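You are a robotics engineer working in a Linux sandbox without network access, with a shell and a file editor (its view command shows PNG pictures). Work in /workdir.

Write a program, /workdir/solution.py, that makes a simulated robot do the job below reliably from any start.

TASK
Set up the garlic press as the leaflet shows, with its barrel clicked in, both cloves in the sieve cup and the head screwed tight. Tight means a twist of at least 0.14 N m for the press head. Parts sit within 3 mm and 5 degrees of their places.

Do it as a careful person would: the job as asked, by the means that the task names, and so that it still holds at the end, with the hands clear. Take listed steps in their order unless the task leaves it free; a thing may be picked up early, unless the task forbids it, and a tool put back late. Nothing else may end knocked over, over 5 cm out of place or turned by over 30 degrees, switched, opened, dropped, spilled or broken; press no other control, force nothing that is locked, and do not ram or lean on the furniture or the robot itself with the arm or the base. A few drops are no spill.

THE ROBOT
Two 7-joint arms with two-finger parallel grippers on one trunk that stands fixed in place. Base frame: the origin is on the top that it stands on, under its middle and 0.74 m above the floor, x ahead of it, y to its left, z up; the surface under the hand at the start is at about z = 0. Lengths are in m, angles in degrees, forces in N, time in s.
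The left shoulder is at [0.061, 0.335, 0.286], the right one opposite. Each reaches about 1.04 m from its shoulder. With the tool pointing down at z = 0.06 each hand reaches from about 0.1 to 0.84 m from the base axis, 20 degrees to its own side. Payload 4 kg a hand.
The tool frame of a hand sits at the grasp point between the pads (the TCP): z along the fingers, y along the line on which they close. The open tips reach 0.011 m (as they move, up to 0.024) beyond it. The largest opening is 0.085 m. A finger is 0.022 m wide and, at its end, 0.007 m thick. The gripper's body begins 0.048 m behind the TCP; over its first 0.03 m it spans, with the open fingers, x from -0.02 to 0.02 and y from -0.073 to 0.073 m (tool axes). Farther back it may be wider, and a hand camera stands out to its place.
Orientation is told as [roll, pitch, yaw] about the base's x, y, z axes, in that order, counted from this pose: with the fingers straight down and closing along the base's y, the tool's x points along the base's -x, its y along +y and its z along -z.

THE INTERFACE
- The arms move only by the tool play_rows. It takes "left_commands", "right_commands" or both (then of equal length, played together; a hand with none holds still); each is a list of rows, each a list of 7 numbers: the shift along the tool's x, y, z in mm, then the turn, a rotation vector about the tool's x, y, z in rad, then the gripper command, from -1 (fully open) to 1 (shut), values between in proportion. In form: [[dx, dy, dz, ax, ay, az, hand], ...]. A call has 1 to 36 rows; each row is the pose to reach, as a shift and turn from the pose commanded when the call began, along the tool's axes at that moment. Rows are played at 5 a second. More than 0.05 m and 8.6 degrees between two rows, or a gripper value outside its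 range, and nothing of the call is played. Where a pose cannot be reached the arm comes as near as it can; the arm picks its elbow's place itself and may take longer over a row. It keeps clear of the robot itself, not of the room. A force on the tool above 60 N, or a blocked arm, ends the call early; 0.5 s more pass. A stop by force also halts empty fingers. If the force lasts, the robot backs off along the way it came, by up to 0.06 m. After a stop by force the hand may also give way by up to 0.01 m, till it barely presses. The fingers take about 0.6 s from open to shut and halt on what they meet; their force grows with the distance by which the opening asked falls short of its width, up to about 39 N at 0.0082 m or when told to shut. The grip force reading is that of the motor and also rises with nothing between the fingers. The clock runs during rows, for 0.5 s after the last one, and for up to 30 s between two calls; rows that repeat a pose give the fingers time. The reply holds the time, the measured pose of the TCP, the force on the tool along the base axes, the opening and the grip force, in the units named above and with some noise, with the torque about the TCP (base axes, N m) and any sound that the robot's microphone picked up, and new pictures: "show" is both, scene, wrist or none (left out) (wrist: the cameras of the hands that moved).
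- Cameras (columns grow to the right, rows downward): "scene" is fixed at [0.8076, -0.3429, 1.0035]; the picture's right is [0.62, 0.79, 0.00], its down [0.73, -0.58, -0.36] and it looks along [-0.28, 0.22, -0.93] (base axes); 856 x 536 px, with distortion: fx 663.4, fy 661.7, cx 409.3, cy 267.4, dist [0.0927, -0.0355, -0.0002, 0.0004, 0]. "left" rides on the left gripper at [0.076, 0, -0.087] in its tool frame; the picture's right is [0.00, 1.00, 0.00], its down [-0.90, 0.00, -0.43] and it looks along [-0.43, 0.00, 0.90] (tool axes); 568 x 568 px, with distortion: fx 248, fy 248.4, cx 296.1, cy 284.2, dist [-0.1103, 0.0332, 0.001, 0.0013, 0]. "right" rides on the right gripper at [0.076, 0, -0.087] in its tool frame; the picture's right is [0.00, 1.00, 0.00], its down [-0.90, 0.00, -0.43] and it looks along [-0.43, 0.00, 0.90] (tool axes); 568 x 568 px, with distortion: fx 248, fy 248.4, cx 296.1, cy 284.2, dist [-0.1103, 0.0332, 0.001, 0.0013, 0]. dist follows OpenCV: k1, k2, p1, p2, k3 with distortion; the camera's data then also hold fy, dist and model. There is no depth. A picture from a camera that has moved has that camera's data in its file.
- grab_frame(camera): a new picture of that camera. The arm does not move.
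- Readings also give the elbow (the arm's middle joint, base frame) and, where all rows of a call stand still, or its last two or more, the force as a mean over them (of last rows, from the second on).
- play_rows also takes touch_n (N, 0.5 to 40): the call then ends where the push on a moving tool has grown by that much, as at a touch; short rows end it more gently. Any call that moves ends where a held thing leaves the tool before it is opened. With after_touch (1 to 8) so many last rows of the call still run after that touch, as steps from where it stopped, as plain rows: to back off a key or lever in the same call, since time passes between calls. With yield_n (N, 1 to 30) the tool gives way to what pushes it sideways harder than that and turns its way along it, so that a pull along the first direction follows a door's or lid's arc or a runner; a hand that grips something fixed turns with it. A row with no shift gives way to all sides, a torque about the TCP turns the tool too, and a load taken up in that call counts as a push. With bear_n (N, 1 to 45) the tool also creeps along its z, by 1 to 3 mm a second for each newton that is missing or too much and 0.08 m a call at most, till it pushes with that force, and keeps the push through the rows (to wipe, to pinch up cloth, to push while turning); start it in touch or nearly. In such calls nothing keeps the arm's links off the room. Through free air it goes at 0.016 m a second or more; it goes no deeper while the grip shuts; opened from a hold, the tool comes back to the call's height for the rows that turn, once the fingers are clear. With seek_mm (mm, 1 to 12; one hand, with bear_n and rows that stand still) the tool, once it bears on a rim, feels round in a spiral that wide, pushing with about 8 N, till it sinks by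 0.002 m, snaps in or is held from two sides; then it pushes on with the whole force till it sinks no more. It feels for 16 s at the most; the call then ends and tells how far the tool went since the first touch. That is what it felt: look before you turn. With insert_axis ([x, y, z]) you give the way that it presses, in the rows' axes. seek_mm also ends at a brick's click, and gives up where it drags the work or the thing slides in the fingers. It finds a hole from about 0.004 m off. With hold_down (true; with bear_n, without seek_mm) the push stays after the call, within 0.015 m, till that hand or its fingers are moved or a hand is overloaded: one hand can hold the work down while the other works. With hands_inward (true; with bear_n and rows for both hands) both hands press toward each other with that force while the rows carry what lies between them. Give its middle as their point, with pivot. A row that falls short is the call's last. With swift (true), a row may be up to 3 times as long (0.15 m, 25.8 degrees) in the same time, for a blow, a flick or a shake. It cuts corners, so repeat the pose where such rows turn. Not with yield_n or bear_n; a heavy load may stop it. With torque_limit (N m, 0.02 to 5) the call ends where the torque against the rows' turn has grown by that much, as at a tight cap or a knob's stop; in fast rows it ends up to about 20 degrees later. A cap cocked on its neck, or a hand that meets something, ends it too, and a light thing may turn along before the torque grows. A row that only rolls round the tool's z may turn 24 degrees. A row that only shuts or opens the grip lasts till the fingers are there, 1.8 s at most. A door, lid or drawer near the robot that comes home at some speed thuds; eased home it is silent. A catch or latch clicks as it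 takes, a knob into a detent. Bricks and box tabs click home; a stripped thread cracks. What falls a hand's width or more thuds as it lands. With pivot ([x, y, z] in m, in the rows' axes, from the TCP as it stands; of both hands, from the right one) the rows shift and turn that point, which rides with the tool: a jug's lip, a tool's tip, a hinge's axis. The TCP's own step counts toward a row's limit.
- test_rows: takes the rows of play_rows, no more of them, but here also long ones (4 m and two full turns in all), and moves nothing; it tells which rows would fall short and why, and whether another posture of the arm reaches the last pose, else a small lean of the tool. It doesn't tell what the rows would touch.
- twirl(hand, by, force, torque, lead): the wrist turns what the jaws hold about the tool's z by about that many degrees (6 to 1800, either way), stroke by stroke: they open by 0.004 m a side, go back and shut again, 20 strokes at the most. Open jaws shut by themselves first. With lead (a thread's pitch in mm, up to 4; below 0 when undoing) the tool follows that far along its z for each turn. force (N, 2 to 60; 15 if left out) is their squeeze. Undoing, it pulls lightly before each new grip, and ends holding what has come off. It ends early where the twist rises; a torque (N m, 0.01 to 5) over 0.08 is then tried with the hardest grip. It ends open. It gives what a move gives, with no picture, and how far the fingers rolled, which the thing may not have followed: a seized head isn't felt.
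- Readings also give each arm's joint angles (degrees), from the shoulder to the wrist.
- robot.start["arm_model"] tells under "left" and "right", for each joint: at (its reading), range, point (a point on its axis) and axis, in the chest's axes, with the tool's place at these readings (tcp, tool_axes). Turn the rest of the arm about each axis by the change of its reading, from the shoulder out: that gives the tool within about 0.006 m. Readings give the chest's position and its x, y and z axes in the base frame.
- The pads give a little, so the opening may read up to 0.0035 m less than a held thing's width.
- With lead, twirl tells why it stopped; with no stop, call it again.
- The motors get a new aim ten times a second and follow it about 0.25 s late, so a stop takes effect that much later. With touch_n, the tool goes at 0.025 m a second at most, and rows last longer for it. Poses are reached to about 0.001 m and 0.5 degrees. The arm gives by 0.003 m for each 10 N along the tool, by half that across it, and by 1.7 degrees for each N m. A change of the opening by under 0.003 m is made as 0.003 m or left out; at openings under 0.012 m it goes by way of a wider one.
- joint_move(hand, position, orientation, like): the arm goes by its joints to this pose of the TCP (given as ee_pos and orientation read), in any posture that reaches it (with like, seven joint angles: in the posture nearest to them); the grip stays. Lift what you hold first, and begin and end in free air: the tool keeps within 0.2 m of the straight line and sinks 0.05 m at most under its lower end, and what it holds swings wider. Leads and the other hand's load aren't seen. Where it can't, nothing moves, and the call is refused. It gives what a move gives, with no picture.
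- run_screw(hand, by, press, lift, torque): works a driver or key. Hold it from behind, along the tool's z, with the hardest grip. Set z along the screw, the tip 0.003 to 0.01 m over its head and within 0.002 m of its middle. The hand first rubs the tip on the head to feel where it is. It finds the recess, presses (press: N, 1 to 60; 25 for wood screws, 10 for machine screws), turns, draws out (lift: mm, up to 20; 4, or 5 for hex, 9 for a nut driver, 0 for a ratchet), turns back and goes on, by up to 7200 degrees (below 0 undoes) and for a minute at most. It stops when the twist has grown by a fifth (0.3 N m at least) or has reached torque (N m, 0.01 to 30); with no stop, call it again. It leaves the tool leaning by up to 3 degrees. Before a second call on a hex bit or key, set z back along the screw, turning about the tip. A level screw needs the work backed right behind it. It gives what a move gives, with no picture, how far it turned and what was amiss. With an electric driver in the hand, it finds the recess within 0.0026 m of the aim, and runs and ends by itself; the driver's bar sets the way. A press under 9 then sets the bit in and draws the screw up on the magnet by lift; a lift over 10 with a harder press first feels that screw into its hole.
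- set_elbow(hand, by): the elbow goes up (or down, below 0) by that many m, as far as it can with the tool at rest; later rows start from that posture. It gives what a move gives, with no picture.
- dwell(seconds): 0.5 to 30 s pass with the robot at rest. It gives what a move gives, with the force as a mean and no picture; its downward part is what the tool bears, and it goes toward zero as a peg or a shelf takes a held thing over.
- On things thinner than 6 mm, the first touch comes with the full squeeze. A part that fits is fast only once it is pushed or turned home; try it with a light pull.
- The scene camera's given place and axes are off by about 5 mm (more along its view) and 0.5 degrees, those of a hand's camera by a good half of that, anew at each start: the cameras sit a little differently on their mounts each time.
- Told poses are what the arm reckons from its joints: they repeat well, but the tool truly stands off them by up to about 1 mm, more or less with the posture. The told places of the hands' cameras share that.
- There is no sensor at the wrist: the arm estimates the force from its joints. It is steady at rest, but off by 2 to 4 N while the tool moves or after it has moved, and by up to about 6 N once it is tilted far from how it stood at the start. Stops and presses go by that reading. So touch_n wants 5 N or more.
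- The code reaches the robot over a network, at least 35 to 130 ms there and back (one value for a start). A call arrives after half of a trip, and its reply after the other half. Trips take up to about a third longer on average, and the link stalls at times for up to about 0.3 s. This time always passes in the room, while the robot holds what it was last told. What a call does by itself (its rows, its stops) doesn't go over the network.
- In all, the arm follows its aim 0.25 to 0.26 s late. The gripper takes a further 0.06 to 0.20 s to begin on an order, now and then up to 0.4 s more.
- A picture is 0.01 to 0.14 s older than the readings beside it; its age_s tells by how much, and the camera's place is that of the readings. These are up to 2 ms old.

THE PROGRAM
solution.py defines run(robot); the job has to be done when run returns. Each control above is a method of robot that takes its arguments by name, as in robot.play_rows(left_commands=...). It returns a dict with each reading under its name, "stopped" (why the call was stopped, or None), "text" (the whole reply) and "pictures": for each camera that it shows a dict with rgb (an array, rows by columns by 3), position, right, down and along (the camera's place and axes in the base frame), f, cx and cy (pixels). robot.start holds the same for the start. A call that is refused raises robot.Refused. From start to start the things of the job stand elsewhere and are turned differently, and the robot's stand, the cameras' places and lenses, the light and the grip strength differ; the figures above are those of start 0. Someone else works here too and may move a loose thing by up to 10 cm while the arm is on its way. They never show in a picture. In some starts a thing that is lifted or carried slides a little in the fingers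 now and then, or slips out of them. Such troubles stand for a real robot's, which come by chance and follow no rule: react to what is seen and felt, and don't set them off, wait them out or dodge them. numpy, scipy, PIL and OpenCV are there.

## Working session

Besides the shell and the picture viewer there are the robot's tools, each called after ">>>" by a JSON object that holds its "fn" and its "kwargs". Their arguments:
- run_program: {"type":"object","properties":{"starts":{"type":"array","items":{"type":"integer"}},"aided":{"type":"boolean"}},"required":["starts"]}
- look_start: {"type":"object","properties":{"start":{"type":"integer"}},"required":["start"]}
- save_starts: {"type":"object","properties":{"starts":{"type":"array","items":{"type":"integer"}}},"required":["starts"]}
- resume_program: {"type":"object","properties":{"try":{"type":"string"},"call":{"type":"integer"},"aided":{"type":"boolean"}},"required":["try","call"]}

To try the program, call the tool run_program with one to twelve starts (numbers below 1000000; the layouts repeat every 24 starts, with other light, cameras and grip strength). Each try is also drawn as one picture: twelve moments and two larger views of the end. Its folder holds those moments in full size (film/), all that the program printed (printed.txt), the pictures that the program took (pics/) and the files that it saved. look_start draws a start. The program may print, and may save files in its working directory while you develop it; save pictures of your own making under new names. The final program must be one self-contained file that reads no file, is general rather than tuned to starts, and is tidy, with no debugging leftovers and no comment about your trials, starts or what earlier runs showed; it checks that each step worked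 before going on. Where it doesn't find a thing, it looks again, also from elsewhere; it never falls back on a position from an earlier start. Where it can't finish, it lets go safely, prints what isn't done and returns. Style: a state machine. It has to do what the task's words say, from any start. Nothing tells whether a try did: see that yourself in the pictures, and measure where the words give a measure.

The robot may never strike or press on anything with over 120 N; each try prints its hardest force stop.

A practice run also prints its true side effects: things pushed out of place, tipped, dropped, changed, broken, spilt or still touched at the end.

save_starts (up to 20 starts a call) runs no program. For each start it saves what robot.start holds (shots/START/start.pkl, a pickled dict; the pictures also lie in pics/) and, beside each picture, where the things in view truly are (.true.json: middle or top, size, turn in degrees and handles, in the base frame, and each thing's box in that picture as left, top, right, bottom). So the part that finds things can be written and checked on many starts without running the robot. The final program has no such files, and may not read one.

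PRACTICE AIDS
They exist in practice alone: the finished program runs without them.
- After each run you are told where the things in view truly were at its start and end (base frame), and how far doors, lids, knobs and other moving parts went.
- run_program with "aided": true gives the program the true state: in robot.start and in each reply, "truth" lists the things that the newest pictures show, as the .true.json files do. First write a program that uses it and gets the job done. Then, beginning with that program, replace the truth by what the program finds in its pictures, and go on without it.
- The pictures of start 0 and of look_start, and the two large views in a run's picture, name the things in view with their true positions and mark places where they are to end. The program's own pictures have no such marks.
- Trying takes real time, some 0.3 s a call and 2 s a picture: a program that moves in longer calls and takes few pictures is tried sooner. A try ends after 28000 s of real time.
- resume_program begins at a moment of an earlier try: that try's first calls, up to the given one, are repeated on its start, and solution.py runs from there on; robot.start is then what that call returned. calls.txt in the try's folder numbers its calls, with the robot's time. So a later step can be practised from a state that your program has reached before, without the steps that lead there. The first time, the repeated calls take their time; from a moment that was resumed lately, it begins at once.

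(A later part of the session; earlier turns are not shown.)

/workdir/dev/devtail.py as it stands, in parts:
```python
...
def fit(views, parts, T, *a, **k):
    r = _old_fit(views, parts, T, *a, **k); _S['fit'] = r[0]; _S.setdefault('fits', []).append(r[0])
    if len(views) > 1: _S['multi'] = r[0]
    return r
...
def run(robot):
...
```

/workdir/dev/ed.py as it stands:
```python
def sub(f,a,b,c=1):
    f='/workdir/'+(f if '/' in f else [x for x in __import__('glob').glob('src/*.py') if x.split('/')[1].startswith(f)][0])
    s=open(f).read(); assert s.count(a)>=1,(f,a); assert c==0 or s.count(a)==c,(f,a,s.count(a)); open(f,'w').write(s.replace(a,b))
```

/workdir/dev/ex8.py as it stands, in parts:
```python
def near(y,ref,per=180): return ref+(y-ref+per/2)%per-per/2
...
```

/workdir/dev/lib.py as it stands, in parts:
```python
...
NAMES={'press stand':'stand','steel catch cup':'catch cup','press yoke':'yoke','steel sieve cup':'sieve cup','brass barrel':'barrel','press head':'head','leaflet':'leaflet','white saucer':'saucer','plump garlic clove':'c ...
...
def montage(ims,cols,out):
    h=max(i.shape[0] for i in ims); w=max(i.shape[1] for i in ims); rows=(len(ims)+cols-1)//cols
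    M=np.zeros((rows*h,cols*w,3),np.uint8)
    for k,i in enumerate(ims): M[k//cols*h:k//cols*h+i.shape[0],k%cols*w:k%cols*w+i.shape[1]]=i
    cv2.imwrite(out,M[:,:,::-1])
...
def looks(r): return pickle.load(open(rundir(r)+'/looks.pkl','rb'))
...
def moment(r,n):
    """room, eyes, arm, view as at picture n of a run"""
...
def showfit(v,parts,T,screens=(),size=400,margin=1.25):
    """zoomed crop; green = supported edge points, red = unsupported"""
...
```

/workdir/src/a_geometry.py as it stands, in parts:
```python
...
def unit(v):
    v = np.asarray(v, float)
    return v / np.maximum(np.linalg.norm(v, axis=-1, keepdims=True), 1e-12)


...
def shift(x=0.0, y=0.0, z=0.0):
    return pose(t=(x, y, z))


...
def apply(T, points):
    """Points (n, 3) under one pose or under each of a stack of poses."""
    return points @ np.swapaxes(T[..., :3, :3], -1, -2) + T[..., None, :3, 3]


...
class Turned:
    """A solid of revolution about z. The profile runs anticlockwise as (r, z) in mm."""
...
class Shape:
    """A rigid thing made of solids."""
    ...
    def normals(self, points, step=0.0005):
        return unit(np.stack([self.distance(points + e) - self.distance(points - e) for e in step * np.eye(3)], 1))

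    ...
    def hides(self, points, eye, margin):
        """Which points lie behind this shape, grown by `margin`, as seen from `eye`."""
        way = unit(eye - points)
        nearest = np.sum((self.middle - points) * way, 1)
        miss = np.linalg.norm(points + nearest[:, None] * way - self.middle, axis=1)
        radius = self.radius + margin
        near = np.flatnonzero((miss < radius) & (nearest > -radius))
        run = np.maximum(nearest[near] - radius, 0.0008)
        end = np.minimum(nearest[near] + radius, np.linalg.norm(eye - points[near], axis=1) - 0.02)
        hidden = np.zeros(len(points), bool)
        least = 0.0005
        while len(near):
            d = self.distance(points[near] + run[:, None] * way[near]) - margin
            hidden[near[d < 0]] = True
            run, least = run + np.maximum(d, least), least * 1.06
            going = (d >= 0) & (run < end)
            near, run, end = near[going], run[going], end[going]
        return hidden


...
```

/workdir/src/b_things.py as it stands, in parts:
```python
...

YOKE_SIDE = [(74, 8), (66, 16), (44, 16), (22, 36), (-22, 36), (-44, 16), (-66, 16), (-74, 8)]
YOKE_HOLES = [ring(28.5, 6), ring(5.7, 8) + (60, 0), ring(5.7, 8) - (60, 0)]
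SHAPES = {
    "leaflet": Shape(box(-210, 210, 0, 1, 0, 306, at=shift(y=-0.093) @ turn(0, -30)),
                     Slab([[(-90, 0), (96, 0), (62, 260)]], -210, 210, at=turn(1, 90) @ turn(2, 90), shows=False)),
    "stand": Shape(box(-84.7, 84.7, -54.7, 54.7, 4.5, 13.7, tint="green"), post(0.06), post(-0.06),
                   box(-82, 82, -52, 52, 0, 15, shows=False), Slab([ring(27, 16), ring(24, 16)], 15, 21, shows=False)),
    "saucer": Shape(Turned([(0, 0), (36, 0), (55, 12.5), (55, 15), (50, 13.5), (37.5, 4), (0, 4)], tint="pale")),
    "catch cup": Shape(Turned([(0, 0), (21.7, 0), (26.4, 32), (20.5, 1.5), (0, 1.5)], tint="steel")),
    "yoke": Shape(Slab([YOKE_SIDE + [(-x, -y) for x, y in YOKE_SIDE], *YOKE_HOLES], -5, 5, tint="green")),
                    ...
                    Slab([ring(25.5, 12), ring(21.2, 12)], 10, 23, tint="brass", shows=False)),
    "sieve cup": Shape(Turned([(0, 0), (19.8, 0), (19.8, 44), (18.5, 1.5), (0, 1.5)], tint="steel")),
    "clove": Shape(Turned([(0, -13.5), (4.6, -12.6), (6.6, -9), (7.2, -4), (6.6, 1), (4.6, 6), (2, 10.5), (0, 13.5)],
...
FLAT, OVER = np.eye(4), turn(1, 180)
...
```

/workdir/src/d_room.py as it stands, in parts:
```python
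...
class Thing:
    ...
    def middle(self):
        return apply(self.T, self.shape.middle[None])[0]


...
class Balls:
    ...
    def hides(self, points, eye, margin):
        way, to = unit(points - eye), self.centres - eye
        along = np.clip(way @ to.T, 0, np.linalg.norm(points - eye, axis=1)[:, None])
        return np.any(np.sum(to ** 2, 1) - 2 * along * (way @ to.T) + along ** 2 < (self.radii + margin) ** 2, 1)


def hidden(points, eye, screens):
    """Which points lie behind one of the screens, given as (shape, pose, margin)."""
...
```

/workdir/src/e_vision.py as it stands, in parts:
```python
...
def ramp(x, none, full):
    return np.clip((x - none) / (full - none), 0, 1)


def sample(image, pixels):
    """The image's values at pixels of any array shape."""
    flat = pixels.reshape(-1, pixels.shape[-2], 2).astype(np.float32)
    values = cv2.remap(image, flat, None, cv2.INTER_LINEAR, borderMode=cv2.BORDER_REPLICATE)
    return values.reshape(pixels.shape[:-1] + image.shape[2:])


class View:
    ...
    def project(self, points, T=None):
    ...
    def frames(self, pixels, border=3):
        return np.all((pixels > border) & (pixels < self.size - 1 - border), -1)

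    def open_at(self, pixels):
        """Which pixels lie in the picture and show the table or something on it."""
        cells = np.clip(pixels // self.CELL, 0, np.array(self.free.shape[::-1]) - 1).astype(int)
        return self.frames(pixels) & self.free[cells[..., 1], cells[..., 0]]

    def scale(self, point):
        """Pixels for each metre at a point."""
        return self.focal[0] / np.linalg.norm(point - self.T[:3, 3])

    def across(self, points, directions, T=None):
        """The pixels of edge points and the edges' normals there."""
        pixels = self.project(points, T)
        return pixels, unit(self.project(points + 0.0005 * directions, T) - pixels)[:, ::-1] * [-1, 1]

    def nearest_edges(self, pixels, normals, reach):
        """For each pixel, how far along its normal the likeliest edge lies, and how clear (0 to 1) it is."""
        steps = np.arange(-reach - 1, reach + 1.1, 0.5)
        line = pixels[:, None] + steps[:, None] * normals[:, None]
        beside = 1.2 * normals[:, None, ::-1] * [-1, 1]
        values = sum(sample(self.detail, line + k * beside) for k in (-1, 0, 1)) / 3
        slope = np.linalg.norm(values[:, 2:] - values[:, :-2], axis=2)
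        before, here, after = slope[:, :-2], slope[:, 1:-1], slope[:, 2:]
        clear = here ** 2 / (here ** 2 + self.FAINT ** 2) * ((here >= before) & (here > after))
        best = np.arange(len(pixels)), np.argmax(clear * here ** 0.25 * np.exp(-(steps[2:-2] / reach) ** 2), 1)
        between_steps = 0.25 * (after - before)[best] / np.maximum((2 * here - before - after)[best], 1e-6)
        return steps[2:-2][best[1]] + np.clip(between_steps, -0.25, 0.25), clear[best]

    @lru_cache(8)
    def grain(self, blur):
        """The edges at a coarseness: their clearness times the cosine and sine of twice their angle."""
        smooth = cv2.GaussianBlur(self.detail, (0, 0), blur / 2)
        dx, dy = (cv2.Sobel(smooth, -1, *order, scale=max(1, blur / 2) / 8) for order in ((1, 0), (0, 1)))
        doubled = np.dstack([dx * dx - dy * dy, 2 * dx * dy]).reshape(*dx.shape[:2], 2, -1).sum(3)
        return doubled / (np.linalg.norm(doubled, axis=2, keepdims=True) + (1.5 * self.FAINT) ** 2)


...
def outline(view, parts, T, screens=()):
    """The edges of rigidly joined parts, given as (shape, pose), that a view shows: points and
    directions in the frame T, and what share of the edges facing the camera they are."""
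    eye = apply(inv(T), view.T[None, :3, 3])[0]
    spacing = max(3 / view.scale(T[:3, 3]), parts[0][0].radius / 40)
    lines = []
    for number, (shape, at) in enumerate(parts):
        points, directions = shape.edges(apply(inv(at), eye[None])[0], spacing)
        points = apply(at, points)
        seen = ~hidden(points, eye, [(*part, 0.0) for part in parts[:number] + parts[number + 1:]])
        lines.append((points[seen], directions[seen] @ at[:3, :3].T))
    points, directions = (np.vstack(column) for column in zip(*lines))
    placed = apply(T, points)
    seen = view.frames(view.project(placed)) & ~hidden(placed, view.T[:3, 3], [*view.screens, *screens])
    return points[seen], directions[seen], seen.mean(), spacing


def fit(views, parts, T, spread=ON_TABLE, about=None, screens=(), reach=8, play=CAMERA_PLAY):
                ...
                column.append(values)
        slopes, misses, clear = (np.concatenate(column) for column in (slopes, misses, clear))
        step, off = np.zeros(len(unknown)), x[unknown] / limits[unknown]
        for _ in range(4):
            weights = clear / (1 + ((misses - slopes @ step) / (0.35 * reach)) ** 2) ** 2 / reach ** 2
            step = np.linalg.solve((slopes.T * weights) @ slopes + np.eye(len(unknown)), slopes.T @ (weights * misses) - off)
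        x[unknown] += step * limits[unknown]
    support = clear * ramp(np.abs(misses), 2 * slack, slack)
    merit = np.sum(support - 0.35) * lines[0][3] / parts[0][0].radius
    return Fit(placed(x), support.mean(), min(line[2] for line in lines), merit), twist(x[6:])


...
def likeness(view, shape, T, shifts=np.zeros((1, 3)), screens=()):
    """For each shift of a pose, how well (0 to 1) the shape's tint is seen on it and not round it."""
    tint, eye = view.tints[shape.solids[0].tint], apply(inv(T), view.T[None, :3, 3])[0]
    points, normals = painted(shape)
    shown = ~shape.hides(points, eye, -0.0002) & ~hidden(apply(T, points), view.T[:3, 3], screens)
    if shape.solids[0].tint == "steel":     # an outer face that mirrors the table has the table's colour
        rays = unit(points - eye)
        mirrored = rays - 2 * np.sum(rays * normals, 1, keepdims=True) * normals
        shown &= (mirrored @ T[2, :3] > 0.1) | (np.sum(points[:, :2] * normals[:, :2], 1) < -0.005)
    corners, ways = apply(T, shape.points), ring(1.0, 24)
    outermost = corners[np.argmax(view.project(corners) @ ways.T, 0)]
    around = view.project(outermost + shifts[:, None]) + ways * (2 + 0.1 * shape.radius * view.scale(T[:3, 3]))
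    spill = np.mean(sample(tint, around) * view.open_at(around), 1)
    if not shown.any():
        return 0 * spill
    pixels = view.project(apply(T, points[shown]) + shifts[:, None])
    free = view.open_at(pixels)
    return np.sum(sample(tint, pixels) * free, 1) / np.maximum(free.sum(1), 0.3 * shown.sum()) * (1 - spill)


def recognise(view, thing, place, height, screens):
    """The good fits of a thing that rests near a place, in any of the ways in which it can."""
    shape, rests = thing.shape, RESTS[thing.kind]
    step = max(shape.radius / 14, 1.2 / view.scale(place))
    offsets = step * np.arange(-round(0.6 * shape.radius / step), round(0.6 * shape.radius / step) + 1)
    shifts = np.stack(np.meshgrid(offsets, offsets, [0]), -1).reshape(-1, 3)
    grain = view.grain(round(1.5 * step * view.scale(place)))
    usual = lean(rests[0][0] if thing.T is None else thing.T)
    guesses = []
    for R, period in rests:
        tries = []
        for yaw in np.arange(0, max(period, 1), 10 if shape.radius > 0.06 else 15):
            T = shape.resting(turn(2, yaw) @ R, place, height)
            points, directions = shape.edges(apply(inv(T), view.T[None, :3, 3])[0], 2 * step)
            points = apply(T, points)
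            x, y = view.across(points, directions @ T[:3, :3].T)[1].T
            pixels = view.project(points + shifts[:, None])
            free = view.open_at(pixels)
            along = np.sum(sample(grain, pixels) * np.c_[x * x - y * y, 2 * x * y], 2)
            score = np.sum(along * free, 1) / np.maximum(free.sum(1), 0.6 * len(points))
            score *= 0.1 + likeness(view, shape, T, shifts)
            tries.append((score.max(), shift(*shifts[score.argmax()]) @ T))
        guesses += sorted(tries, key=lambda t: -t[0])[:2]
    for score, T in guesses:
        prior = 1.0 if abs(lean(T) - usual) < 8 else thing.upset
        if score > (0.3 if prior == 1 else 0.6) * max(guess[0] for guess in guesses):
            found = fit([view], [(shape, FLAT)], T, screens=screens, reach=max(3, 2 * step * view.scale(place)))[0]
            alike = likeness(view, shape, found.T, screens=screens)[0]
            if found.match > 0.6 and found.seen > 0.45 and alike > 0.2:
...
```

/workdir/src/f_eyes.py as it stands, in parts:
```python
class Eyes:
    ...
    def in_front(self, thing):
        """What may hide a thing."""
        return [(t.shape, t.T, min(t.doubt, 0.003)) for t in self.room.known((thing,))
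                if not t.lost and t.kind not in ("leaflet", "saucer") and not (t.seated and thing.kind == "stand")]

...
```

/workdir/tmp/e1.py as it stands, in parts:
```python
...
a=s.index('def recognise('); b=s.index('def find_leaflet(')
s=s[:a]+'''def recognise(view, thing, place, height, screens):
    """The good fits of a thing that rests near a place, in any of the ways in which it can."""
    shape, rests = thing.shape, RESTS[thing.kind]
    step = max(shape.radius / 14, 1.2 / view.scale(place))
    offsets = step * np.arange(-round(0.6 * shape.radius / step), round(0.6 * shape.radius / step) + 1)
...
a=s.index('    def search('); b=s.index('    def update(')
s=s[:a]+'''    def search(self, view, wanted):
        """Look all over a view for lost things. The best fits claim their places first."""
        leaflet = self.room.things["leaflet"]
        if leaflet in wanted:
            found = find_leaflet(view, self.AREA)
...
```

View /workdir/tmp/m.png

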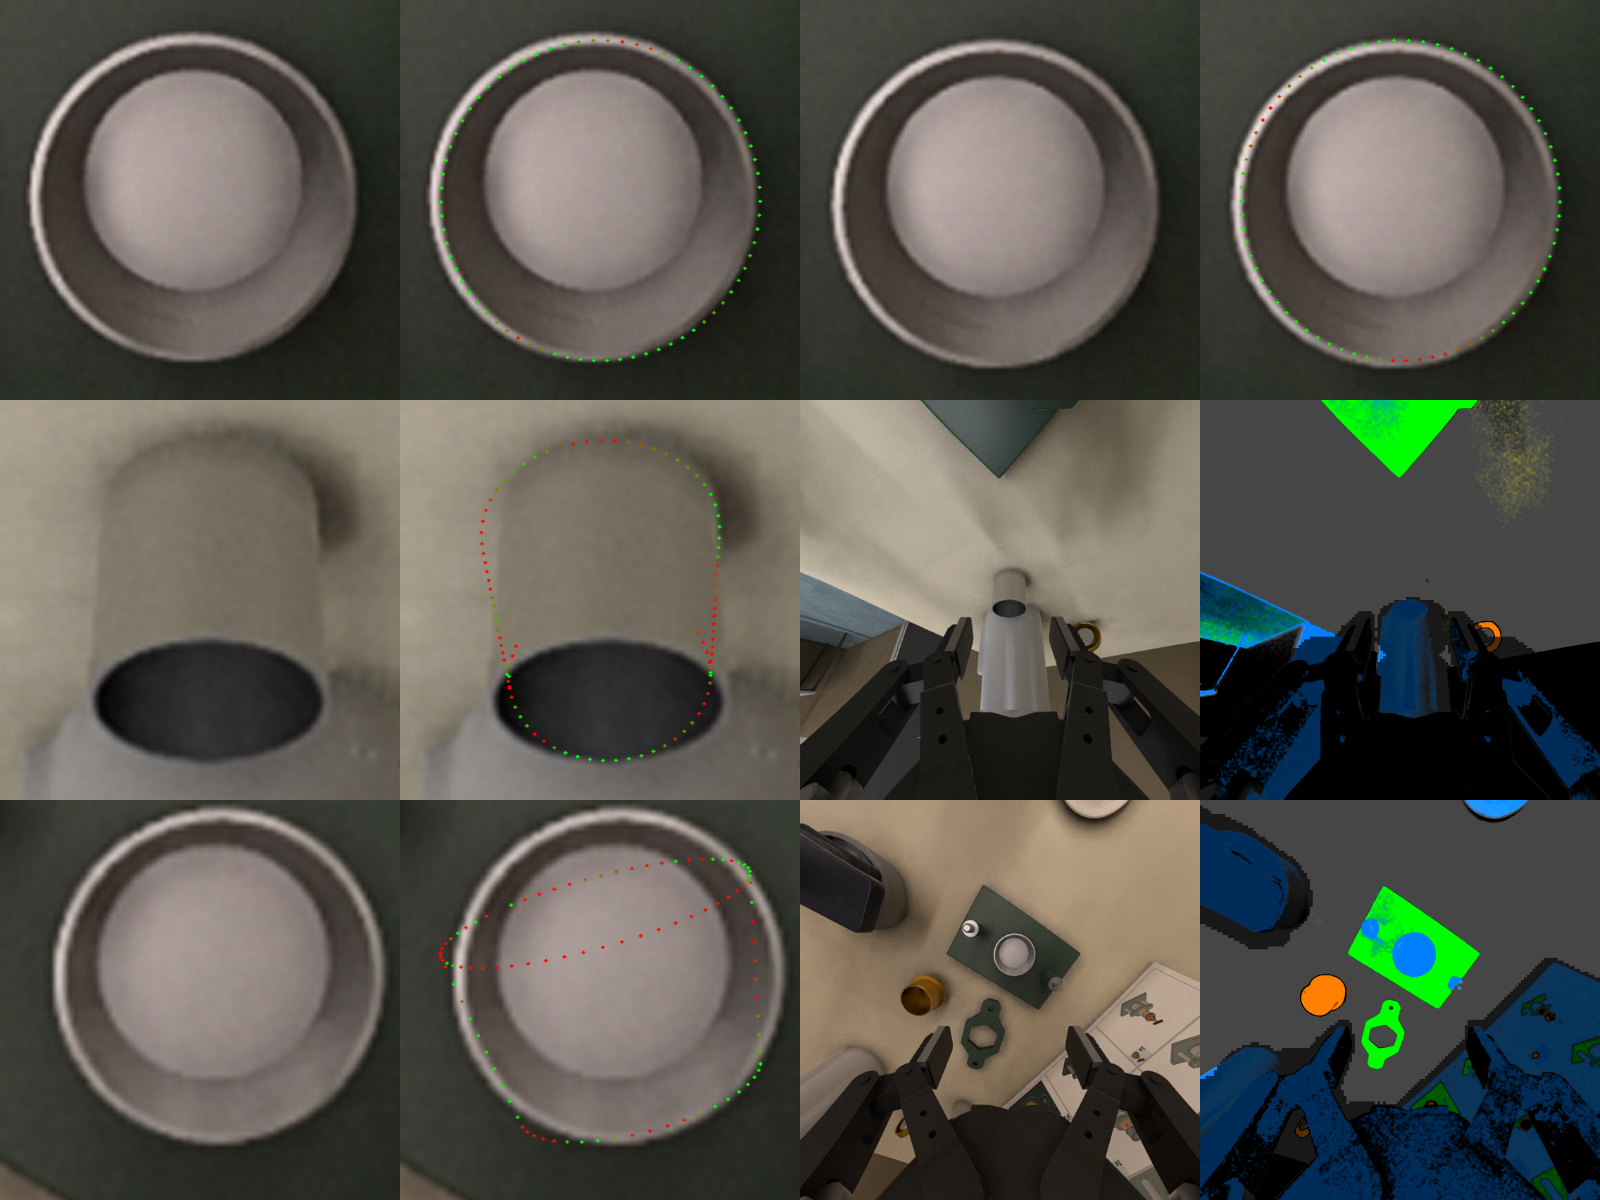

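```bash
cd /workdir
cat > dev/data.py <<'EOF'
from lib import *
import os
def cases(runs,kinds,every=1,scene=False):
    """(tag, view, room, eyes, thing, true pose) for things at rest in calibrated wrist views"""
    for r in runs:
        L=looks(r); seen=set()
        for n in sorted(L)[::every]:
            l=L[n]
            if (l['side']=='scene')!=scene or l['error']>0.025: continue
            key=tuple(np.round(l['T'][:3].ravel(),1))
            if key in seen: continue
            seen.add(key); m=None
            for t in l['truth']:
                kind=NAMES.get(t['name'])
                if kind not in kinds or any(a['load'] and kind in a['load'] for a in l['arms']): continue
                if kind!='head' and t['tilt']>(2 if kind!='clove' else 15): continue
                if m is None: m=moment(r,n)
                room,eyes,arm,v=m
                c=np.array(t['centre']); th=min((x for x in room.things.values() if x.kind==kind),key=lambda x:9 if x.T is None else np.linalg.norm(x.middle()-c))
                if kind in('head','clove','yoke','stand'):
                    if th.T is None or np.linalg.norm(th.middle()-c)>0.012: continue
                    T=shift(*(c-th.middle())[:2])@th.T
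                else: T=shift(*c)@shift(*-th.shape.middle)
                yield f'{r}:{n}',v,room,eyes,th,T
def elev(v,T): w=v.T[:3,3]-T[:3,3]; return np.degrees(np.arcsin(unit(w)[2])),np.linalg.norm(w)
EOF
cat > dev/t_prof.py <<'EOF'
from data import *
# radial profile of edges round circles of a cup: which (r,z) circles are really there?
kind=sys.argv[1]; rs=np.arange(14,30,0.25)/1000; zs=np.arange(-2,50,0.5)/1000
acc=np.zeros((len(zs),len(rs))); cnt=0; ims=[]
for tag,v,room,eyes,th,T in cases(['28_0','28_2','28_5','20','22'],[kind]):
    e,d=elev(v,T)
    if d>0.24: continue
    f=fit([v],[(th.shape,FLAT)],T,screens=eyes.in_front(th),reach=3)[0]
    if f.seen<0.75 or f.match<0.4: continue
    print(tag,f'el{e:.0f} d{d:.2f} m{f.match:.2f}',end=' | ')
    if len(ims)<18 and cnt%int(sys.argv[2])==0: ims.append(showfit(v,[(th.shape,FLAT)],f.T,eyes.in_front(th),size=260)[0])
    cnt+=1
montage(ims,6,'../tmp/m.png')
EOF
cd dev; python t_prof.py 'sieve cup' 1; cp ../tmp/m.png ../tmp/m1.png; echo; python t_prof.py 'catch cup' 2;  python - <<'EOF'
import cv2,numpy as np
cv2.imwrite('/workdir/tmp/m.png',np.vstack([cv2.imread('/workdir/tmp/m1.png'),cv2.imread('/workdir/tmp/m.png')]))
EOF
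```

```text
28_0:152 el83 d0.20 m0.91 | 28_0:173 el83 d0.20 m0.78 | 28_2:66 el74 d0.23 m0.65 | 28_2:92 el41 d0.22 m0.59 | 28_2:125 el33 d0.23 m0.46 | 28_2:215 el34 d0.23 m0.44 | 20:73 el65 d0.20 m0.50 | 20:117 el82 d0.19 m0.66 | 22:141 el83 d0.20 m0.91 | 
28_0:20 el70 d0.23 m0.70 | 28_0:22 el65 d0.18 m0.57 | 28_0:38 el83 d0.19 m0.86 | 28_0:44 el71 d0.23 m0.92 | 28_0:61 el83 d0.19 m0.74 | 28_2:23 el58 d0.22 m0.68 | 28_2:25 el52 d0.17 m0.65 | 28_2:40 el83 d0.19 m0.87 | 28_5:19 el70 d0.23 m0.75 | 28_5:37 el83 d0.19 m0.87 | 28_5:43 el70 d0.23 m0.81 | 28_5:61 el83 d0.19 m0.88 | 28_5:203 el48 d0.23 m0.88 | 28_5:205 el44 d0.19 m0.82 | 28_5:207 el43 d0.19 m0.80 | 20:18 el70 d0.23 m0.60 | 20:36 el83 d0.19 m0.83 | 
```

View /workdir/tmp/m.png

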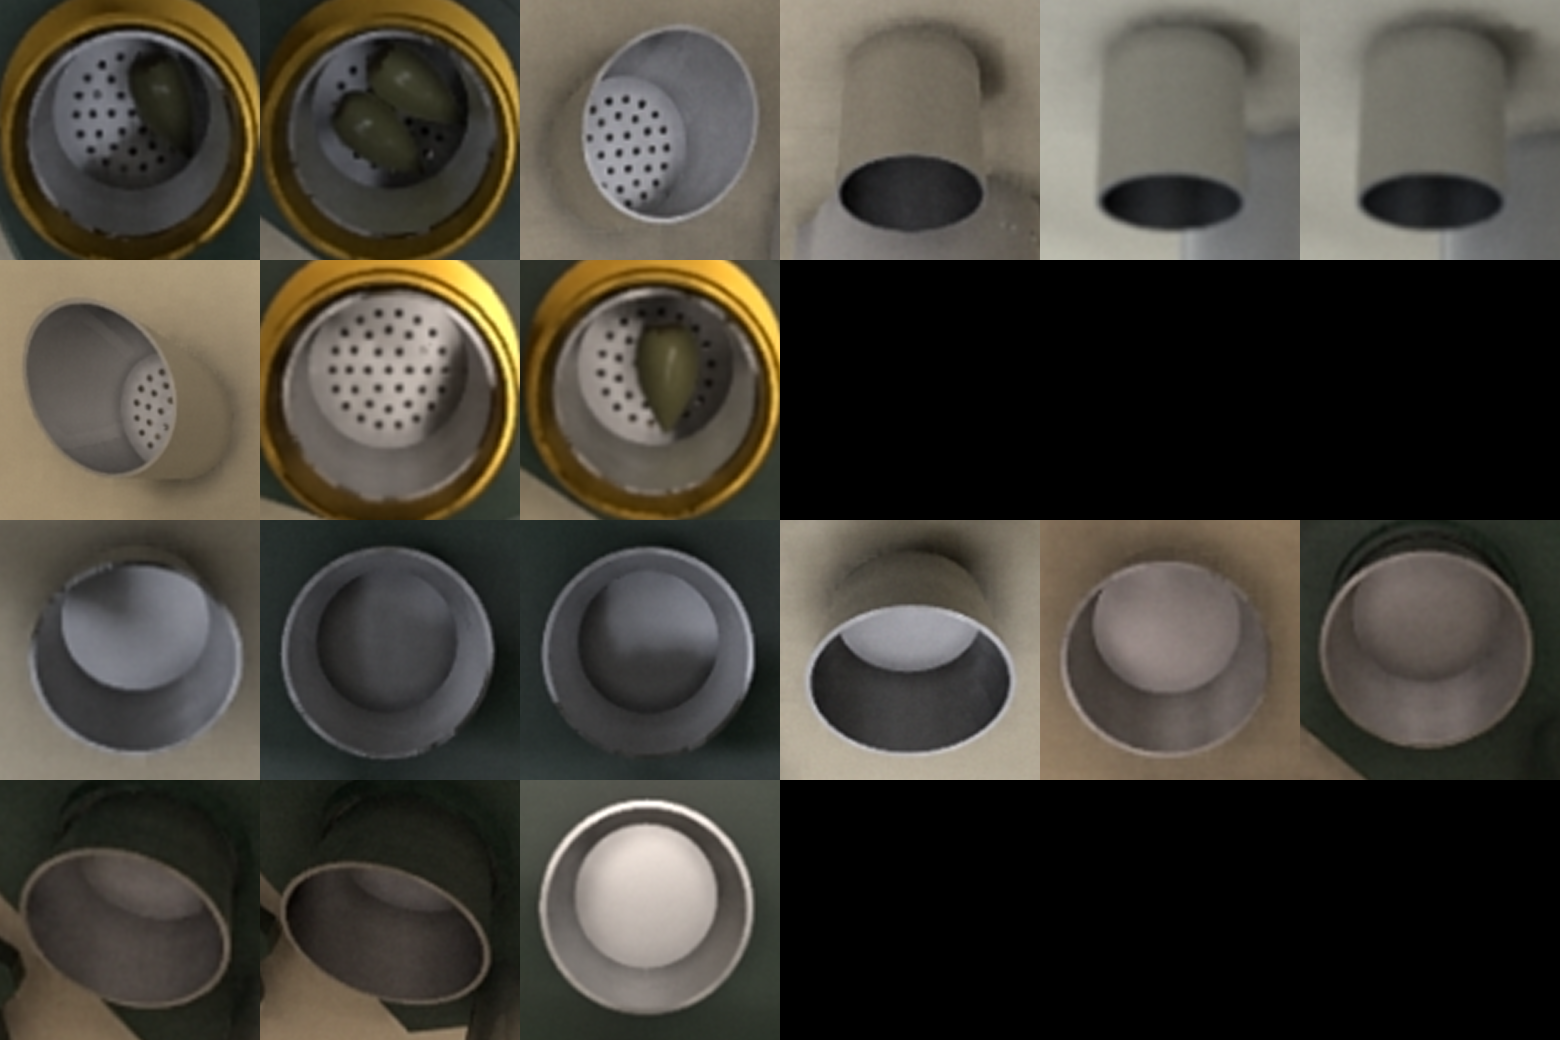

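```bash
cd /workdir; python - <<'EOF'
import sys; sys.path.insert(0,'dev')
from ed import sub
sub('a','''    """A solid of revolution about z. The profile runs anticlockwise as (r, z) in mm."""

    def __init__(self, profile, at=None, tint=None, shows=True):
        self.profile = np.array(profile, float) / 1000
''','''    """A solid of revolution about z. The profile runs anticlockwise as (r, z) in mm.
    With `creases`, an edge shows also where the faces on both its sides are seen."""

    def __init__(self, profile, at=None, tint=None, shows=True, creases=False):
        self.profile, self.creases = np.array(profile, float) / 1000, creases
''')
sub('a','''            if r > 0 and before[0] * after[1] > before[1] * after[0]:
''','''            if r > 0:
''')
sub('a','''                around = around[seen[0] != seen[1]]
''','''                juts = before[0] * after[1] > before[1] * after[0]
                around = around[(seen[0] != seen[1]) & juts | seen[0] & seen[1] & self.creases]
''')
EOF
cat > dev/t_fit.py <<'EOF'
from data import *
import lib
RUNS=['28_0','28_2','28_5','20','22']
def cup(ro,ri,rb,rf,h,zf,cr=True): return Shape(Turned([(0,0),(rb,0),(ro,h),(ri,h),(rf,zf),(0,zf)],tint='steel',creases=cr))
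kind=sys.argv[1]
V={'catch cup':{'old':SHAPES['catch cup'],'a':cup(27,25.5,22,20.5,32,1.5),'ri25':cup(27,25,22,20.5,32,1.5),'ri26':cup(27,26,22,20.5,32,1.5),'rf20':cup(27,25.5,22,20,32,1.5),'rf21':cup(27,25.5,22,21,32,1.5),'rb21':cup(27,25.5,21.2,20.5,32,1.5),'ro27.4':cup(27.4,25.5,22,20.5,32,1.5)},
   'sieve cup':{'old':SHAPES['sieve cup'],'a':cup(20,18.8,20,18.8,44,1.2),'ri18.3':cup(20,18.3,20,18.8,44,1.2),'ro20.4':cup(20.4,18.8,20,18.8,44,1.2),'rf18.2':cup(20,18.8,20,18.2,44,1.2),'rb19.4':cup(20,18.8,19.4,18.8,44,1.2),'rb18.5':cup(20,18.8,18.5,17.5,44,1.2)}}[kind]
R={k:[] for k in V}; rng=np.random.default_rng(0)
for tag,v,room,eyes,th,T in cases(RUNS,[kind]):
    e,d=elev(v,T); T0=shift(*rng.normal(0,0.0015,2))@T; sc=eyes.in_front(th)
    if d>0.45 or outline(v,[(th.shape,FLAT)],T,sc)[2]<0.6 or th.seated and kind=='sieve cup': continue
    for k,sh in V.items():
        f=fit([v],[(sh,FLAT)],T0,screens=sc,reach=6)[0]; g=fit([v],[(sh,FLAT)],f.T,np.array([.02,.02,.02,0,0,0]),screens=sc,reach=2)[0]
        R[k].append((d,e,f.match,1000*np.linalg.norm((f.T-T)[:2,3]),1000*(g.T-T)[2,3]))
for k,r in R.items():
    r=np.array(r); near=r[:,0]<0.26
    print(f'{k:7s}',len(r),near.sum(),'match near',np.round(np.percentile(r[near,2],[0,20,50]),2),f'{r[near,2].mean():.3f}','far',np.round(np.percentile(r[~near,2],[0,20,50]),2),f'{r[~near,2].mean():.3f}','err',np.round(np.percentile(r[near,3],[50,100]),1),'dz',np.round([r[near,4].mean(),r[near,4].std()],1))
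EOF
cd dev; export OMP_NUM_THREADS=1 OPENBLAS_NUM_THREADS=1; (python t_fit.py 'catch cup' > ../tmp/a.txt 2>&1 & python t_fit.py 'sieve cup' > ../tmp/b.txt 2>&1; wait); cat ../tmp/a.txt ../tmp/b.txt
```

```text
old     21 20 match near [0.56 0.72 0.83] 0.793 far [0.92 0.92 0.92] 0.920 err [1.2 2.2] dz [-0.2  2.3]
a       21 20 match near [0.58 0.65 0.74] 0.719 far [0.84 0.84 0.84] 0.840 err [0.7 1.3] dz [1.  1.9]
ri25    21 20 match near [0.55 0.65 0.72] 0.720 far [0.89 0.89 0.89] 0.886 err [0.7 1.4] dz [1.7 1.1]
ri26    21 20 match near [0.55 0.6  0.65] 0.669 far [0.78 0.78 0.78] 0.781 err [1.1 2.3] dz [0.2 2.7]
rf20    21 20 match near [0.54 0.6  0.63] 0.649 far [0.72 0.72 0.72] 0.723 err [0.8 1.9] dz [0.6 2. ]
rf21    21 20 match near [0.65 0.67 0.79] 0.779 far [0.89 0.89 0.89] 0.893 err [0.6 1.3] dz [0.7 1.2]
rb21    21 20 match near [0.56 0.65 0.74] 0.717 far [0.84 0.84 0.84] 0.840 err [0.7 1.3] dz [1.1 1.8]
ro27.4  21 20 match near [0.58 0.68 0.73] 0.723 far [0.87 0.87 0.87] 0.866 err [0.5 1.2] dz [-0.9  1.1]
old     19 12 match near [0.44 0.52 0.63] 0.632 far [0.57 0.62 0.77] 0.734 err [1.4 2.2] dz [-1.7  1.3]
a       19 12 match near [0.51 0.57 0.69] 0.651 far [0.68 0.71 0.79] 0.783 err [0.9 1.8] dz [-0.  3.]
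ri18.3  19 12 match near [0.45 0.57 0.66] 0.631 far [0.57 0.64 0.8 ] 0.751 err [1.1 1.9] dz [1.4 2.8]
ro20.4  19 12 match near [0.49 0.53 0.66] 0.649 far [0.54 0.6  0.75] 0.693 err [0.9 1.9] dz [-0.1  1.7]
rf18.2  19 12 match near [0.47 0.55 0.69] 0.642 far [0.67 0.7  0.8 ] 0.783 err [1.1 1.8] dz [-0.3  3.1]
rb19.4  19 12 match near [0.47 0.52 0.67] 0.636 far [0.65 0.69 0.77] 0.748 err [1.1 1.9] dz [0.8 2.9]
rb18.5  19 12 match near [0.44 0.51 0.63] 0.616 far [0.58 0.61 0.76] 0.710 err [1.2 2.3] dz [-0.2  2.7]
```

```bash
cd /workdir; cat > dev/t_fit.py <<'EOF'
from data import *
RUNS=['28_0','28_2','28_5','20','22']
def cup(ro,ri,rb,rf,h,zf): return Shape(Turned([(0,0),(rb,0),(ro,h),(ri,h),(rf,zf),(0,zf)],tint='steel',creases=True))
kind=sys.argv[1]; x=np.array({'catch cup':(27.2,25.3,22.5,21,32,1.5),'sieve cup':(20.2,18.6,20,18.6,44,1.2)}[kind])
D=[]
for tag,v,room,eyes,th,T in cases(RUNS,[kind]):
    e,d=elev(v,T); sc=eyes.in_front(th)
    if d>0.35 or outline(v,[(th.shape,FLAT)],T,sc)[2]<0.6 or th.seated and kind=='sieve cup': continue
    v.tints=v.table=None; D.append((tag,v,T,[s for s in sc if np.linalg.norm((s[1]-T)[:2,3])<0.15]))
def score(x):
    sh=cup(*x); return np.mean([fit([v],[(sh,FLAT)],T,screens=sc,reach=3)[0].match for tag,v,T,sc in D])
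best=score(x); print(best)
for step in (0.5,0.25):
    for i in (0,1,2,3,5):
        for s in (step,-step):
            while True:
                y=x.copy(); y[i]+=s*(2 if i==5 else 1); m=score(y)
                if m>best+0.002 and y[5]>0: best,x=m,y
                else: break
    print(x,best,flush=True)
sh=cup(*x); ims=[]
for tag,v,T,sc in D[::max(1,len(D)//6)][:6]:
    f=fit([v],[(sh,FLAT)],T,screens=sc,reach=3)[0]; ims.append(showfit(v,[(sh,FLAT)],f.T,sc,size=260)[1]); print(tag,round(f.match,2),end=' ')
montage(ims,6,f'../tmp/{kind[0]}.png')
EOF
cd dev; export OMP_NUM_THREADS=1 OPENBLAS_NUM_THREADS=1; (python t_fit.py 'catch cup' > ../tmp/a.txt 2>&1 & python t_fit.py 'sieve cup' > ../tmp/b.txt 2>&1; wait); cat ../tmp/a.txt ../tmp/b.txt; python - <<'EOF'
import cv2,numpy as np
cv2.imwrite('/workdir/tmp/m.png',np.vstack([cv2.imread('/workdir/tmp/c.png'),cv2.imread('/workdir/tmp/s.png')]))
EOF
```

```text
0.7908722764380055
[27.2 25.3 22.5 21.5 32.   1.5] 0.8055901564324173
[27.2  25.55 22.25 21.5  32.    1.5 ] 0.8120413801268003
28_0:20 0.7 28_0:44 0.91 28_2:23 0.76 28_2:62 0.82 28_5:43 0.76 28_5:203 0.81 0.6458726110596679
[19.2 18.6 20.5 19.1 44.   1.2] 0.7287227588348405
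[19.2 18.6 20.5 19.1 44.   1.2] 0.7287227588348405
28_0:87 0.75 28_2:66 0.68 28_2:92 0.78 28_2:101 0.84 28_2:125 0.69 28_2:283 0.73 
```

View /workdir/tmp/m.png

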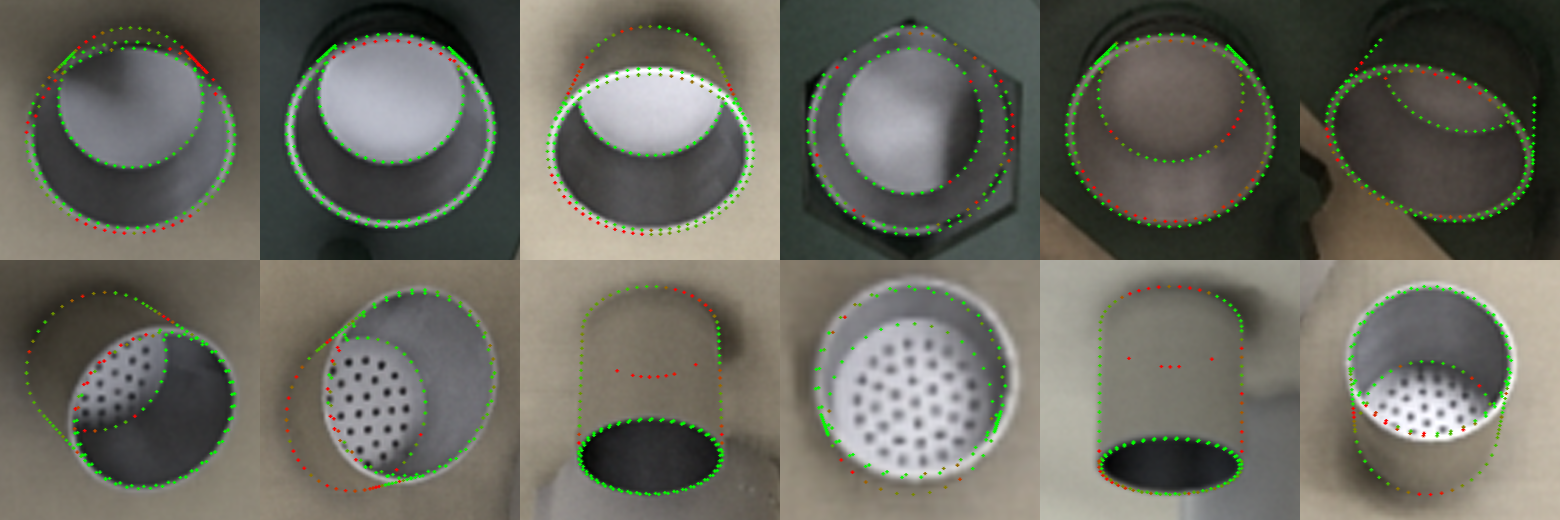

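```bash
cd /workdir; python - <<'EOF'
import sys; sys.path.insert(0,'dev')
from ed import sub
sub('b','''Shape(Turned([(0, 0), (21.7, 0), (26.4, 32), (20.5, 1.5), (0, 1.5)], tint="steel")),''','''cup(22.4, 27.1, 32, 1.5),''')
sub('b','''Shape(Turned([(0, 0), (19.8, 0), (19.8, 44), (18.5, 1.5), (0, 1.5)], tint="steel")),''','''cup(20, 20, 44, 1.2),''')
sub('b','''YOKE_SIDE = ''','''def cup(foot, mouth, height, wall):
    return Shape(Turned([(0, 0), (foot, 0), (mouth, height), (mouth - wall, height), (foot - wall + 0.3, wall), (0, wall)],
                        tint="steel", creases=True))


YOKE_SIDE = ''')
# thin walls must not be stepped over
sub('a','''            run, least = run + np.maximum(d, least), least * 1.06''','''            run, least = run + np.maximum(d, least), least * 1.03''')
sub('e','''    def scale(self, point):''','''    def shows(self, points, screens=()):
        """Which points lie in the picture with nothing before them."""
        return self.frames(self.project(points)) & ~hidden(points, self.T[:3, 3], [*self.screens, *screens])

    def scale(self, point):''')
sub('e','''    placed = apply(T, points)
    seen = view.frames(view.project(placed)) & ~hidden(placed, view.T[:3, 3], [*view.screens, *screens])
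''','''    seen = view.shows(apply(T, points), screens)
''')
sub('e','''    shown = ~shape.hides(points, eye, -0.0002) & ~hidden(apply(T, points), view.T[:3, 3], screens)
''','''    shown = ~shape.hides(points, eye, -0.0002)
''')
sub('e','''    if not shown.any():
        return 0 * spill
    pixels = view.project(apply(T, points[shown]) + shifts[:, None])
    free = view.open_at(pixels)
    return np.sum(sample(tint, pixels) * free, 1) / np.maximum(free.sum(1), 0.3 * shown.sum()) * (1 - spill)
''','''    points = apply(T, points[shown])
    points = points[view.shows(points, screens)]
    if not len(points):
        return 0 * spill
    return np.sum(sample(tint, view.project(points + shifts[:, None])), 1) / max(len(points), 0.3 * shown.sum()) * (1 - spill)
''')
sub('e','''        return steps[2:-2][best[1]] + np.clip(between_steps, -0.25, 0.25), clear[best]
''','''        return steps[2:-2][best[1]] + np.clip(between_steps, -0.25, 0.25), clear[best]

    def edginess(self, pixels, normals, blur):
        """How clearly an edge runs across the normals at the pixels: 1 if so, -1 if it runs along them."""
        x, y = normals.T
        return np.sum(sample(self.grain(blur), pixels) * np.c_[x * x - y * y, 2 * x * y], -1)
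''')
sub('e','''            x, y = view.across(points, directions @ T[:3, :3].T)[1].T
            pixels = view.project(points + shifts[:, None])
            free = view.open_at(pixels)
            along = np.sum(sample(grain, pixels) * np.c_[x * x - y * y, 2 * x * y], 2)
            score = np.sum(along * free, 1) / np.maximum(free.sum(1), 0.6 * len(points))
''','''            along = view.edginess(view.project(points + shifts[:, None]), view.across(points, directions @ T[:3, :3].T)[1], blur)
            shown = view.shows(points, screens)
            score = along @ shown / max(shown.sum(), 0.6 * len(points))
''')
sub('e','''    grain = view.grain(round(1.5 * step * view.scale(place)))
''','''    blur = round(1.5 * step * view.scale(place))
''')
EOF
cat > dev/t_sep.py <<'EOF'
from data import *
RUNS=['28_0','28_2','28_5','20','22']
rng=np.random.default_rng(0); R={}
def stats(v,th,f,sc):
    P,D,_,_=outline(v,[(th.shape,FLAT)],f.T,sc); u,nrm=v.across(apply(f.T,P),D@f.T[:3,:3].T)
    slack=max(0.8,0.0005*v.scale(f.T[:3,3])); miss,clear=v.nearest_edges(u,nrm,2*slack); near=ramp(np.abs(miss),2*slack,slack)
    g=sample(v.grain(1),u+miss[:,None]*nrm); e=v.edginess(u+miss[:,None]*nrm,nrm,1); cosd=e/np.maximum(np.linalg.norm(g,axis=1),1e-6)
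    return f.match,np.mean(clear*near*ramp(cosd,0.5,0.85)),np.mean(clear*near*ramp(cosd,0.75,0.95)),likeness(v,th.shape,f.T,screens=sc)[0]
for tag,v,room,eyes,th,T in cases(RUNS,sys.argv[1].split(','),every=int(sys.argv[2])):
    e,d=elev(v,T); sc=eyes.in_front(th)
    if d>0.45 or outline(v,[(th.shape,FLAT)],T,sc)[2]<0.6 or th.seated: continue
    for off in (0.0015,0.012,0.02,0.035):
        a=rng.uniform(0,6.28); f=fit([v],[(th.shape,FLAT)],shift(off*np.cos(a),off*np.sin(a))@T,screens=sc,reach=6)[0]
        if f.seen<0.5: continue
        true=np.linalg.norm((f.T-T)[:2,3])<0.004
        if true and off>0.002: continue
        R.setdefault((th.kind,true),[]).append(stats(v,th,f,sc))
        if true and (R[th.kind,true][-1][1]<0.4 or R[th.kind,true][-1][3]<0.3): print('  weak',tag,th.kind,f'el{e:.0f} d{d:.2f}',np.round(R[th.kind,true][-1],2))
for (k,true),r in sorted(R.items()):
    r=np.array(r); q=[0,10,50] if true else [100,90,50]
    print(f'{k:10s}',true,len(r),*[f'{n}{np.round(np.percentile(r[:,i],q),2)}' for i,n in enumerate(('old','o1','o2','alike'))],'prod',np.round(np.percentile(r[:,1]*r[:,3],q),2))
EOF
cd dev; export OMP_NUM_THREADS=1 OPENBLAS_NUM_THREADS=1; (python t_sep.py 'catch cup,sieve cup,barrel,head' 1 > ../tmp/a.txt 2>&1 & python t_sep.py 'clove,saucer,yoke' 1 > ../tmp/b.txt 2>&1; wait); cat ../tmp/a.txt ../tmp/b.txt
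```

```text
barrel     False 48 old[0.47 0.35 0.24] o1[0.36 0.25 0.09] o2[0.31 0.19 0.06] alike[0.79 0.6  0.41] prod [0.27 0.12 0.04]
barrel     True 16 old[0.75 0.77 0.82] o1[0.71 0.74 0.8 ] o2[0.69 0.71 0.77] alike[0.7  0.71 0.79] prod [0.5  0.55 0.63]
catch cup  False 36 old[0.3  0.27 0.19] o1[0.24 0.16 0.08] o2[0.2  0.11 0.05] alike[0.78 0.6  0.38] prod [0.19 0.1  0.03]
catch cup  True 12 old[0.68 0.68 0.76] o1[0.63 0.63 0.73] o2[0.57 0.59 0.69] alike[0.81 0.82 0.94] prod [0.58 0.6  0.65]
head       False 54 old[0.51 0.34 0.23] o1[0.4  0.23 0.13] o2[0.34 0.19 0.1 ] alike[0.93 0.61 0.34] prod [0.37 0.11 0.04]
head       True 18 old[0.69 0.71 0.76] o1[0.62 0.65 0.69] o2[0.54 0.59 0.66] alike[0.5  0.55 0.59] prod [0.34 0.38 0.42]
sieve cup  False 50 old[0.59 0.28 0.16] o1[0.43 0.18 0.06] o2[0.3  0.14 0.03] alike[0.71 0.53 0.32] prod [0.23 0.07 0.01]
sieve cup  True 19 old[0.54 0.56 0.71] o1[0.5  0.53 0.67] o2[0.46 0.49 0.63] alike[0.31 0.38 0.9 ] prod [0.23 0.28 0.54]
clove      False 159 old[0.79 0.42 0.25] o1[0.68 0.29 0.12] o2[0.6  0.23 0.08] alike[0.63 0.31 0.04] prod [0.43 0.07 0.  ]
clove      True 59 old[0.52 0.68 0.83] o1[0.42 0.58 0.75] o2[0.3  0.46 0.61] alike[0.39 0.48 0.57] prod [0.23 0.3  0.4 ]
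saucer     False 103 old[0.68 0.31 0.2 ] o1[0.67 0.29 0.15] o2[0.65 0.24 0.11] alike[0.69 0.55 0.41] prod [0.39 0.15 0.06]
saucer     True 37 old[0.46 0.47 0.53] o1[0.45 0.46 0.51] o2[0.44 0.46 0.49] alike[0.33 0.44 0.56] prod [0.2  0.23 0.27]
yoke       False 51 old[0.59 0.32 0.19] o1[0.42 0.21 0.09] o2[0.38 0.17 0.06] alike[0.67 0.53 0.32] prod [0.27 0.09 0.03]
yoke       True 18 old[0.87 0.89 0.94] o1[0.76 0.84 0.9 ] o2[0.71 0.8  0.85] alike[0.41 0.42 0.48] prod [0.36 0.37 0.42]
```

```bash
cd /workdir; python - <<'EOF'
import sys; sys.path.insert(0,'dev')
from ed import sub
sub('e','''        clear = here ** 2 / (here ** 2 + self.FAINT ** 2) * ((here >= before) & (here > after))
''','''        aligned = ramp(np.sum(unit(sample(self.grain(1), line[:, 2:-2])) * doubled(normals)[:, None], 2), 0.5, 0.85)
        clear = here ** 2 / (here ** 2 + self.FAINT ** 2) * ((here >= before) & (here > after)) * aligned
''')
sub('e','''
    def edginess(self, pixels, normals, blur):
        """How clearly an edge runs across the normals at the pixels: 1 if so, -1 if it runs along them."""
        x, y = normals.T
        return np.sum(sample(self.grain(blur), pixels) * np.c_[x * x - y * y, 2 * x * y], -1)
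''','')
sub('e','''        doubled = np.dstack([dx * dx - dy * dy, 2 * dx * dy]).reshape(*dx.shape[:2], 2, -1).sum(3)
        return doubled / (np.linalg.norm(doubled, axis=2, keepdims=True) + (1.5 * self.FAINT) ** 2)
''','''        edges = doubled(np.stack([dx, dy], -1)).sum(2)
        return edges / (np.linalg.norm(edges, axis=2, keepdims=True) + (1.5 * self.FAINT) ** 2)
''')
sub('e','''def sample(image''','''def doubled(v):
    """Plane vectors with their angles doubled and their lengths squared: opposite ones become the same."""
    return np.stack([v[..., 0] ** 2 - v[..., 1] ** 2, 2 * v[..., 0] * v[..., 1]], -1)


def sample(image''')
sub('e','''            along = view.edginess(view.project(points + shifts[:, None]), view.across(points, directions @ T[:3, :3].T)[1], blur)
''','''            normals = view.across(points, directions @ T[:3, :3].T)[1]
            along = np.sum(sample(grain, view.project(points + shifts[:, None])) * doubled(normals), 2)
''')
sub('e','''    blur = round(1.5 * step * view.scale(place))
''','''    grain = view.grain(round(1.5 * step * view.scale(place)))
''')
sub('a','''    v = np.asarray(v, float)
    return v /''','''    v = np.asarray(v, float)
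    return v /''')
sub('e','''    merit = np.sum(support - 0.35)''','''    merit = np.sum(support - 0.25)''')
EOF
cat > dev/t_var.py <<'EOF'
from data import *
import copy
RUNS=['28_0','28_2','28_5','20','22']
def creased(sh,which):
    ss=[copy.copy(s) for s in sh.solids]
    for i in which: ss[i].creases=True
    return Shape(*ss)
kinds=sys.argv[1].split(','); R={}; ims={}
for tag,v,room,eyes,th,T in cases(RUNS,kinds):
    e,d=elev(v,T); sc=eyes.in_front(th)
    if d>0.35 or outline(v,[(th.shape,FLAT)],T,sc)[2]<0.6: continue
    if th.kind not in ims: ims[th.kind]=[]; globals()['S'+th.kind]=creased(th.shape,[0])
    for k,sh in (('plain',th.shape),('creased',globals()['S'+th.kind])):
        f=fit([v],[(sh,FLAT)],shift(0.001,0.001)@T,screens=sc,reach=6)[0]
        R.setdefault((th.kind,k),[]).append((f.match,1000*np.linalg.norm((f.T-T)[:2,3]),d))
    ims[th.kind].append((d,showfit(v,[(sh,FLAT)],f.T,sc,size=260)[1]))
for k,r in R.items(): r=np.array(r); print(k,len(r),np.round(np.percentile(r[:,0],[0,10,50]),2),np.round(np.percentile(r[:,1],[50,90]),1))
montage([im for k in ims for d,im in sorted(ims[k],key=lambda x:x[0])[:12:2]],6,'../tmp/m.png')
EOF
cd dev; python t_var.py saucer,barrel,head
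```

```text
('barrel', 'plain') 31 [0.56 0.74 0.8 ] [1.  1.7]
('barrel', 'creased') 31 [0.65 0.71 0.8 ] [1.1 1.6]
('saucer', 'plain') 22 [0.45 0.47 0.5 ] [1.3 1.8]
('saucer', 'creased') 22 [0.28 0.31 0.34] [1.4 2.3]
('head', 'plain') 19 [0.63 0.66 0.71] [1.1 1.5]
('head', 'creased') 19 [0.57 0.59 0.64] [1.1 1.5]
```

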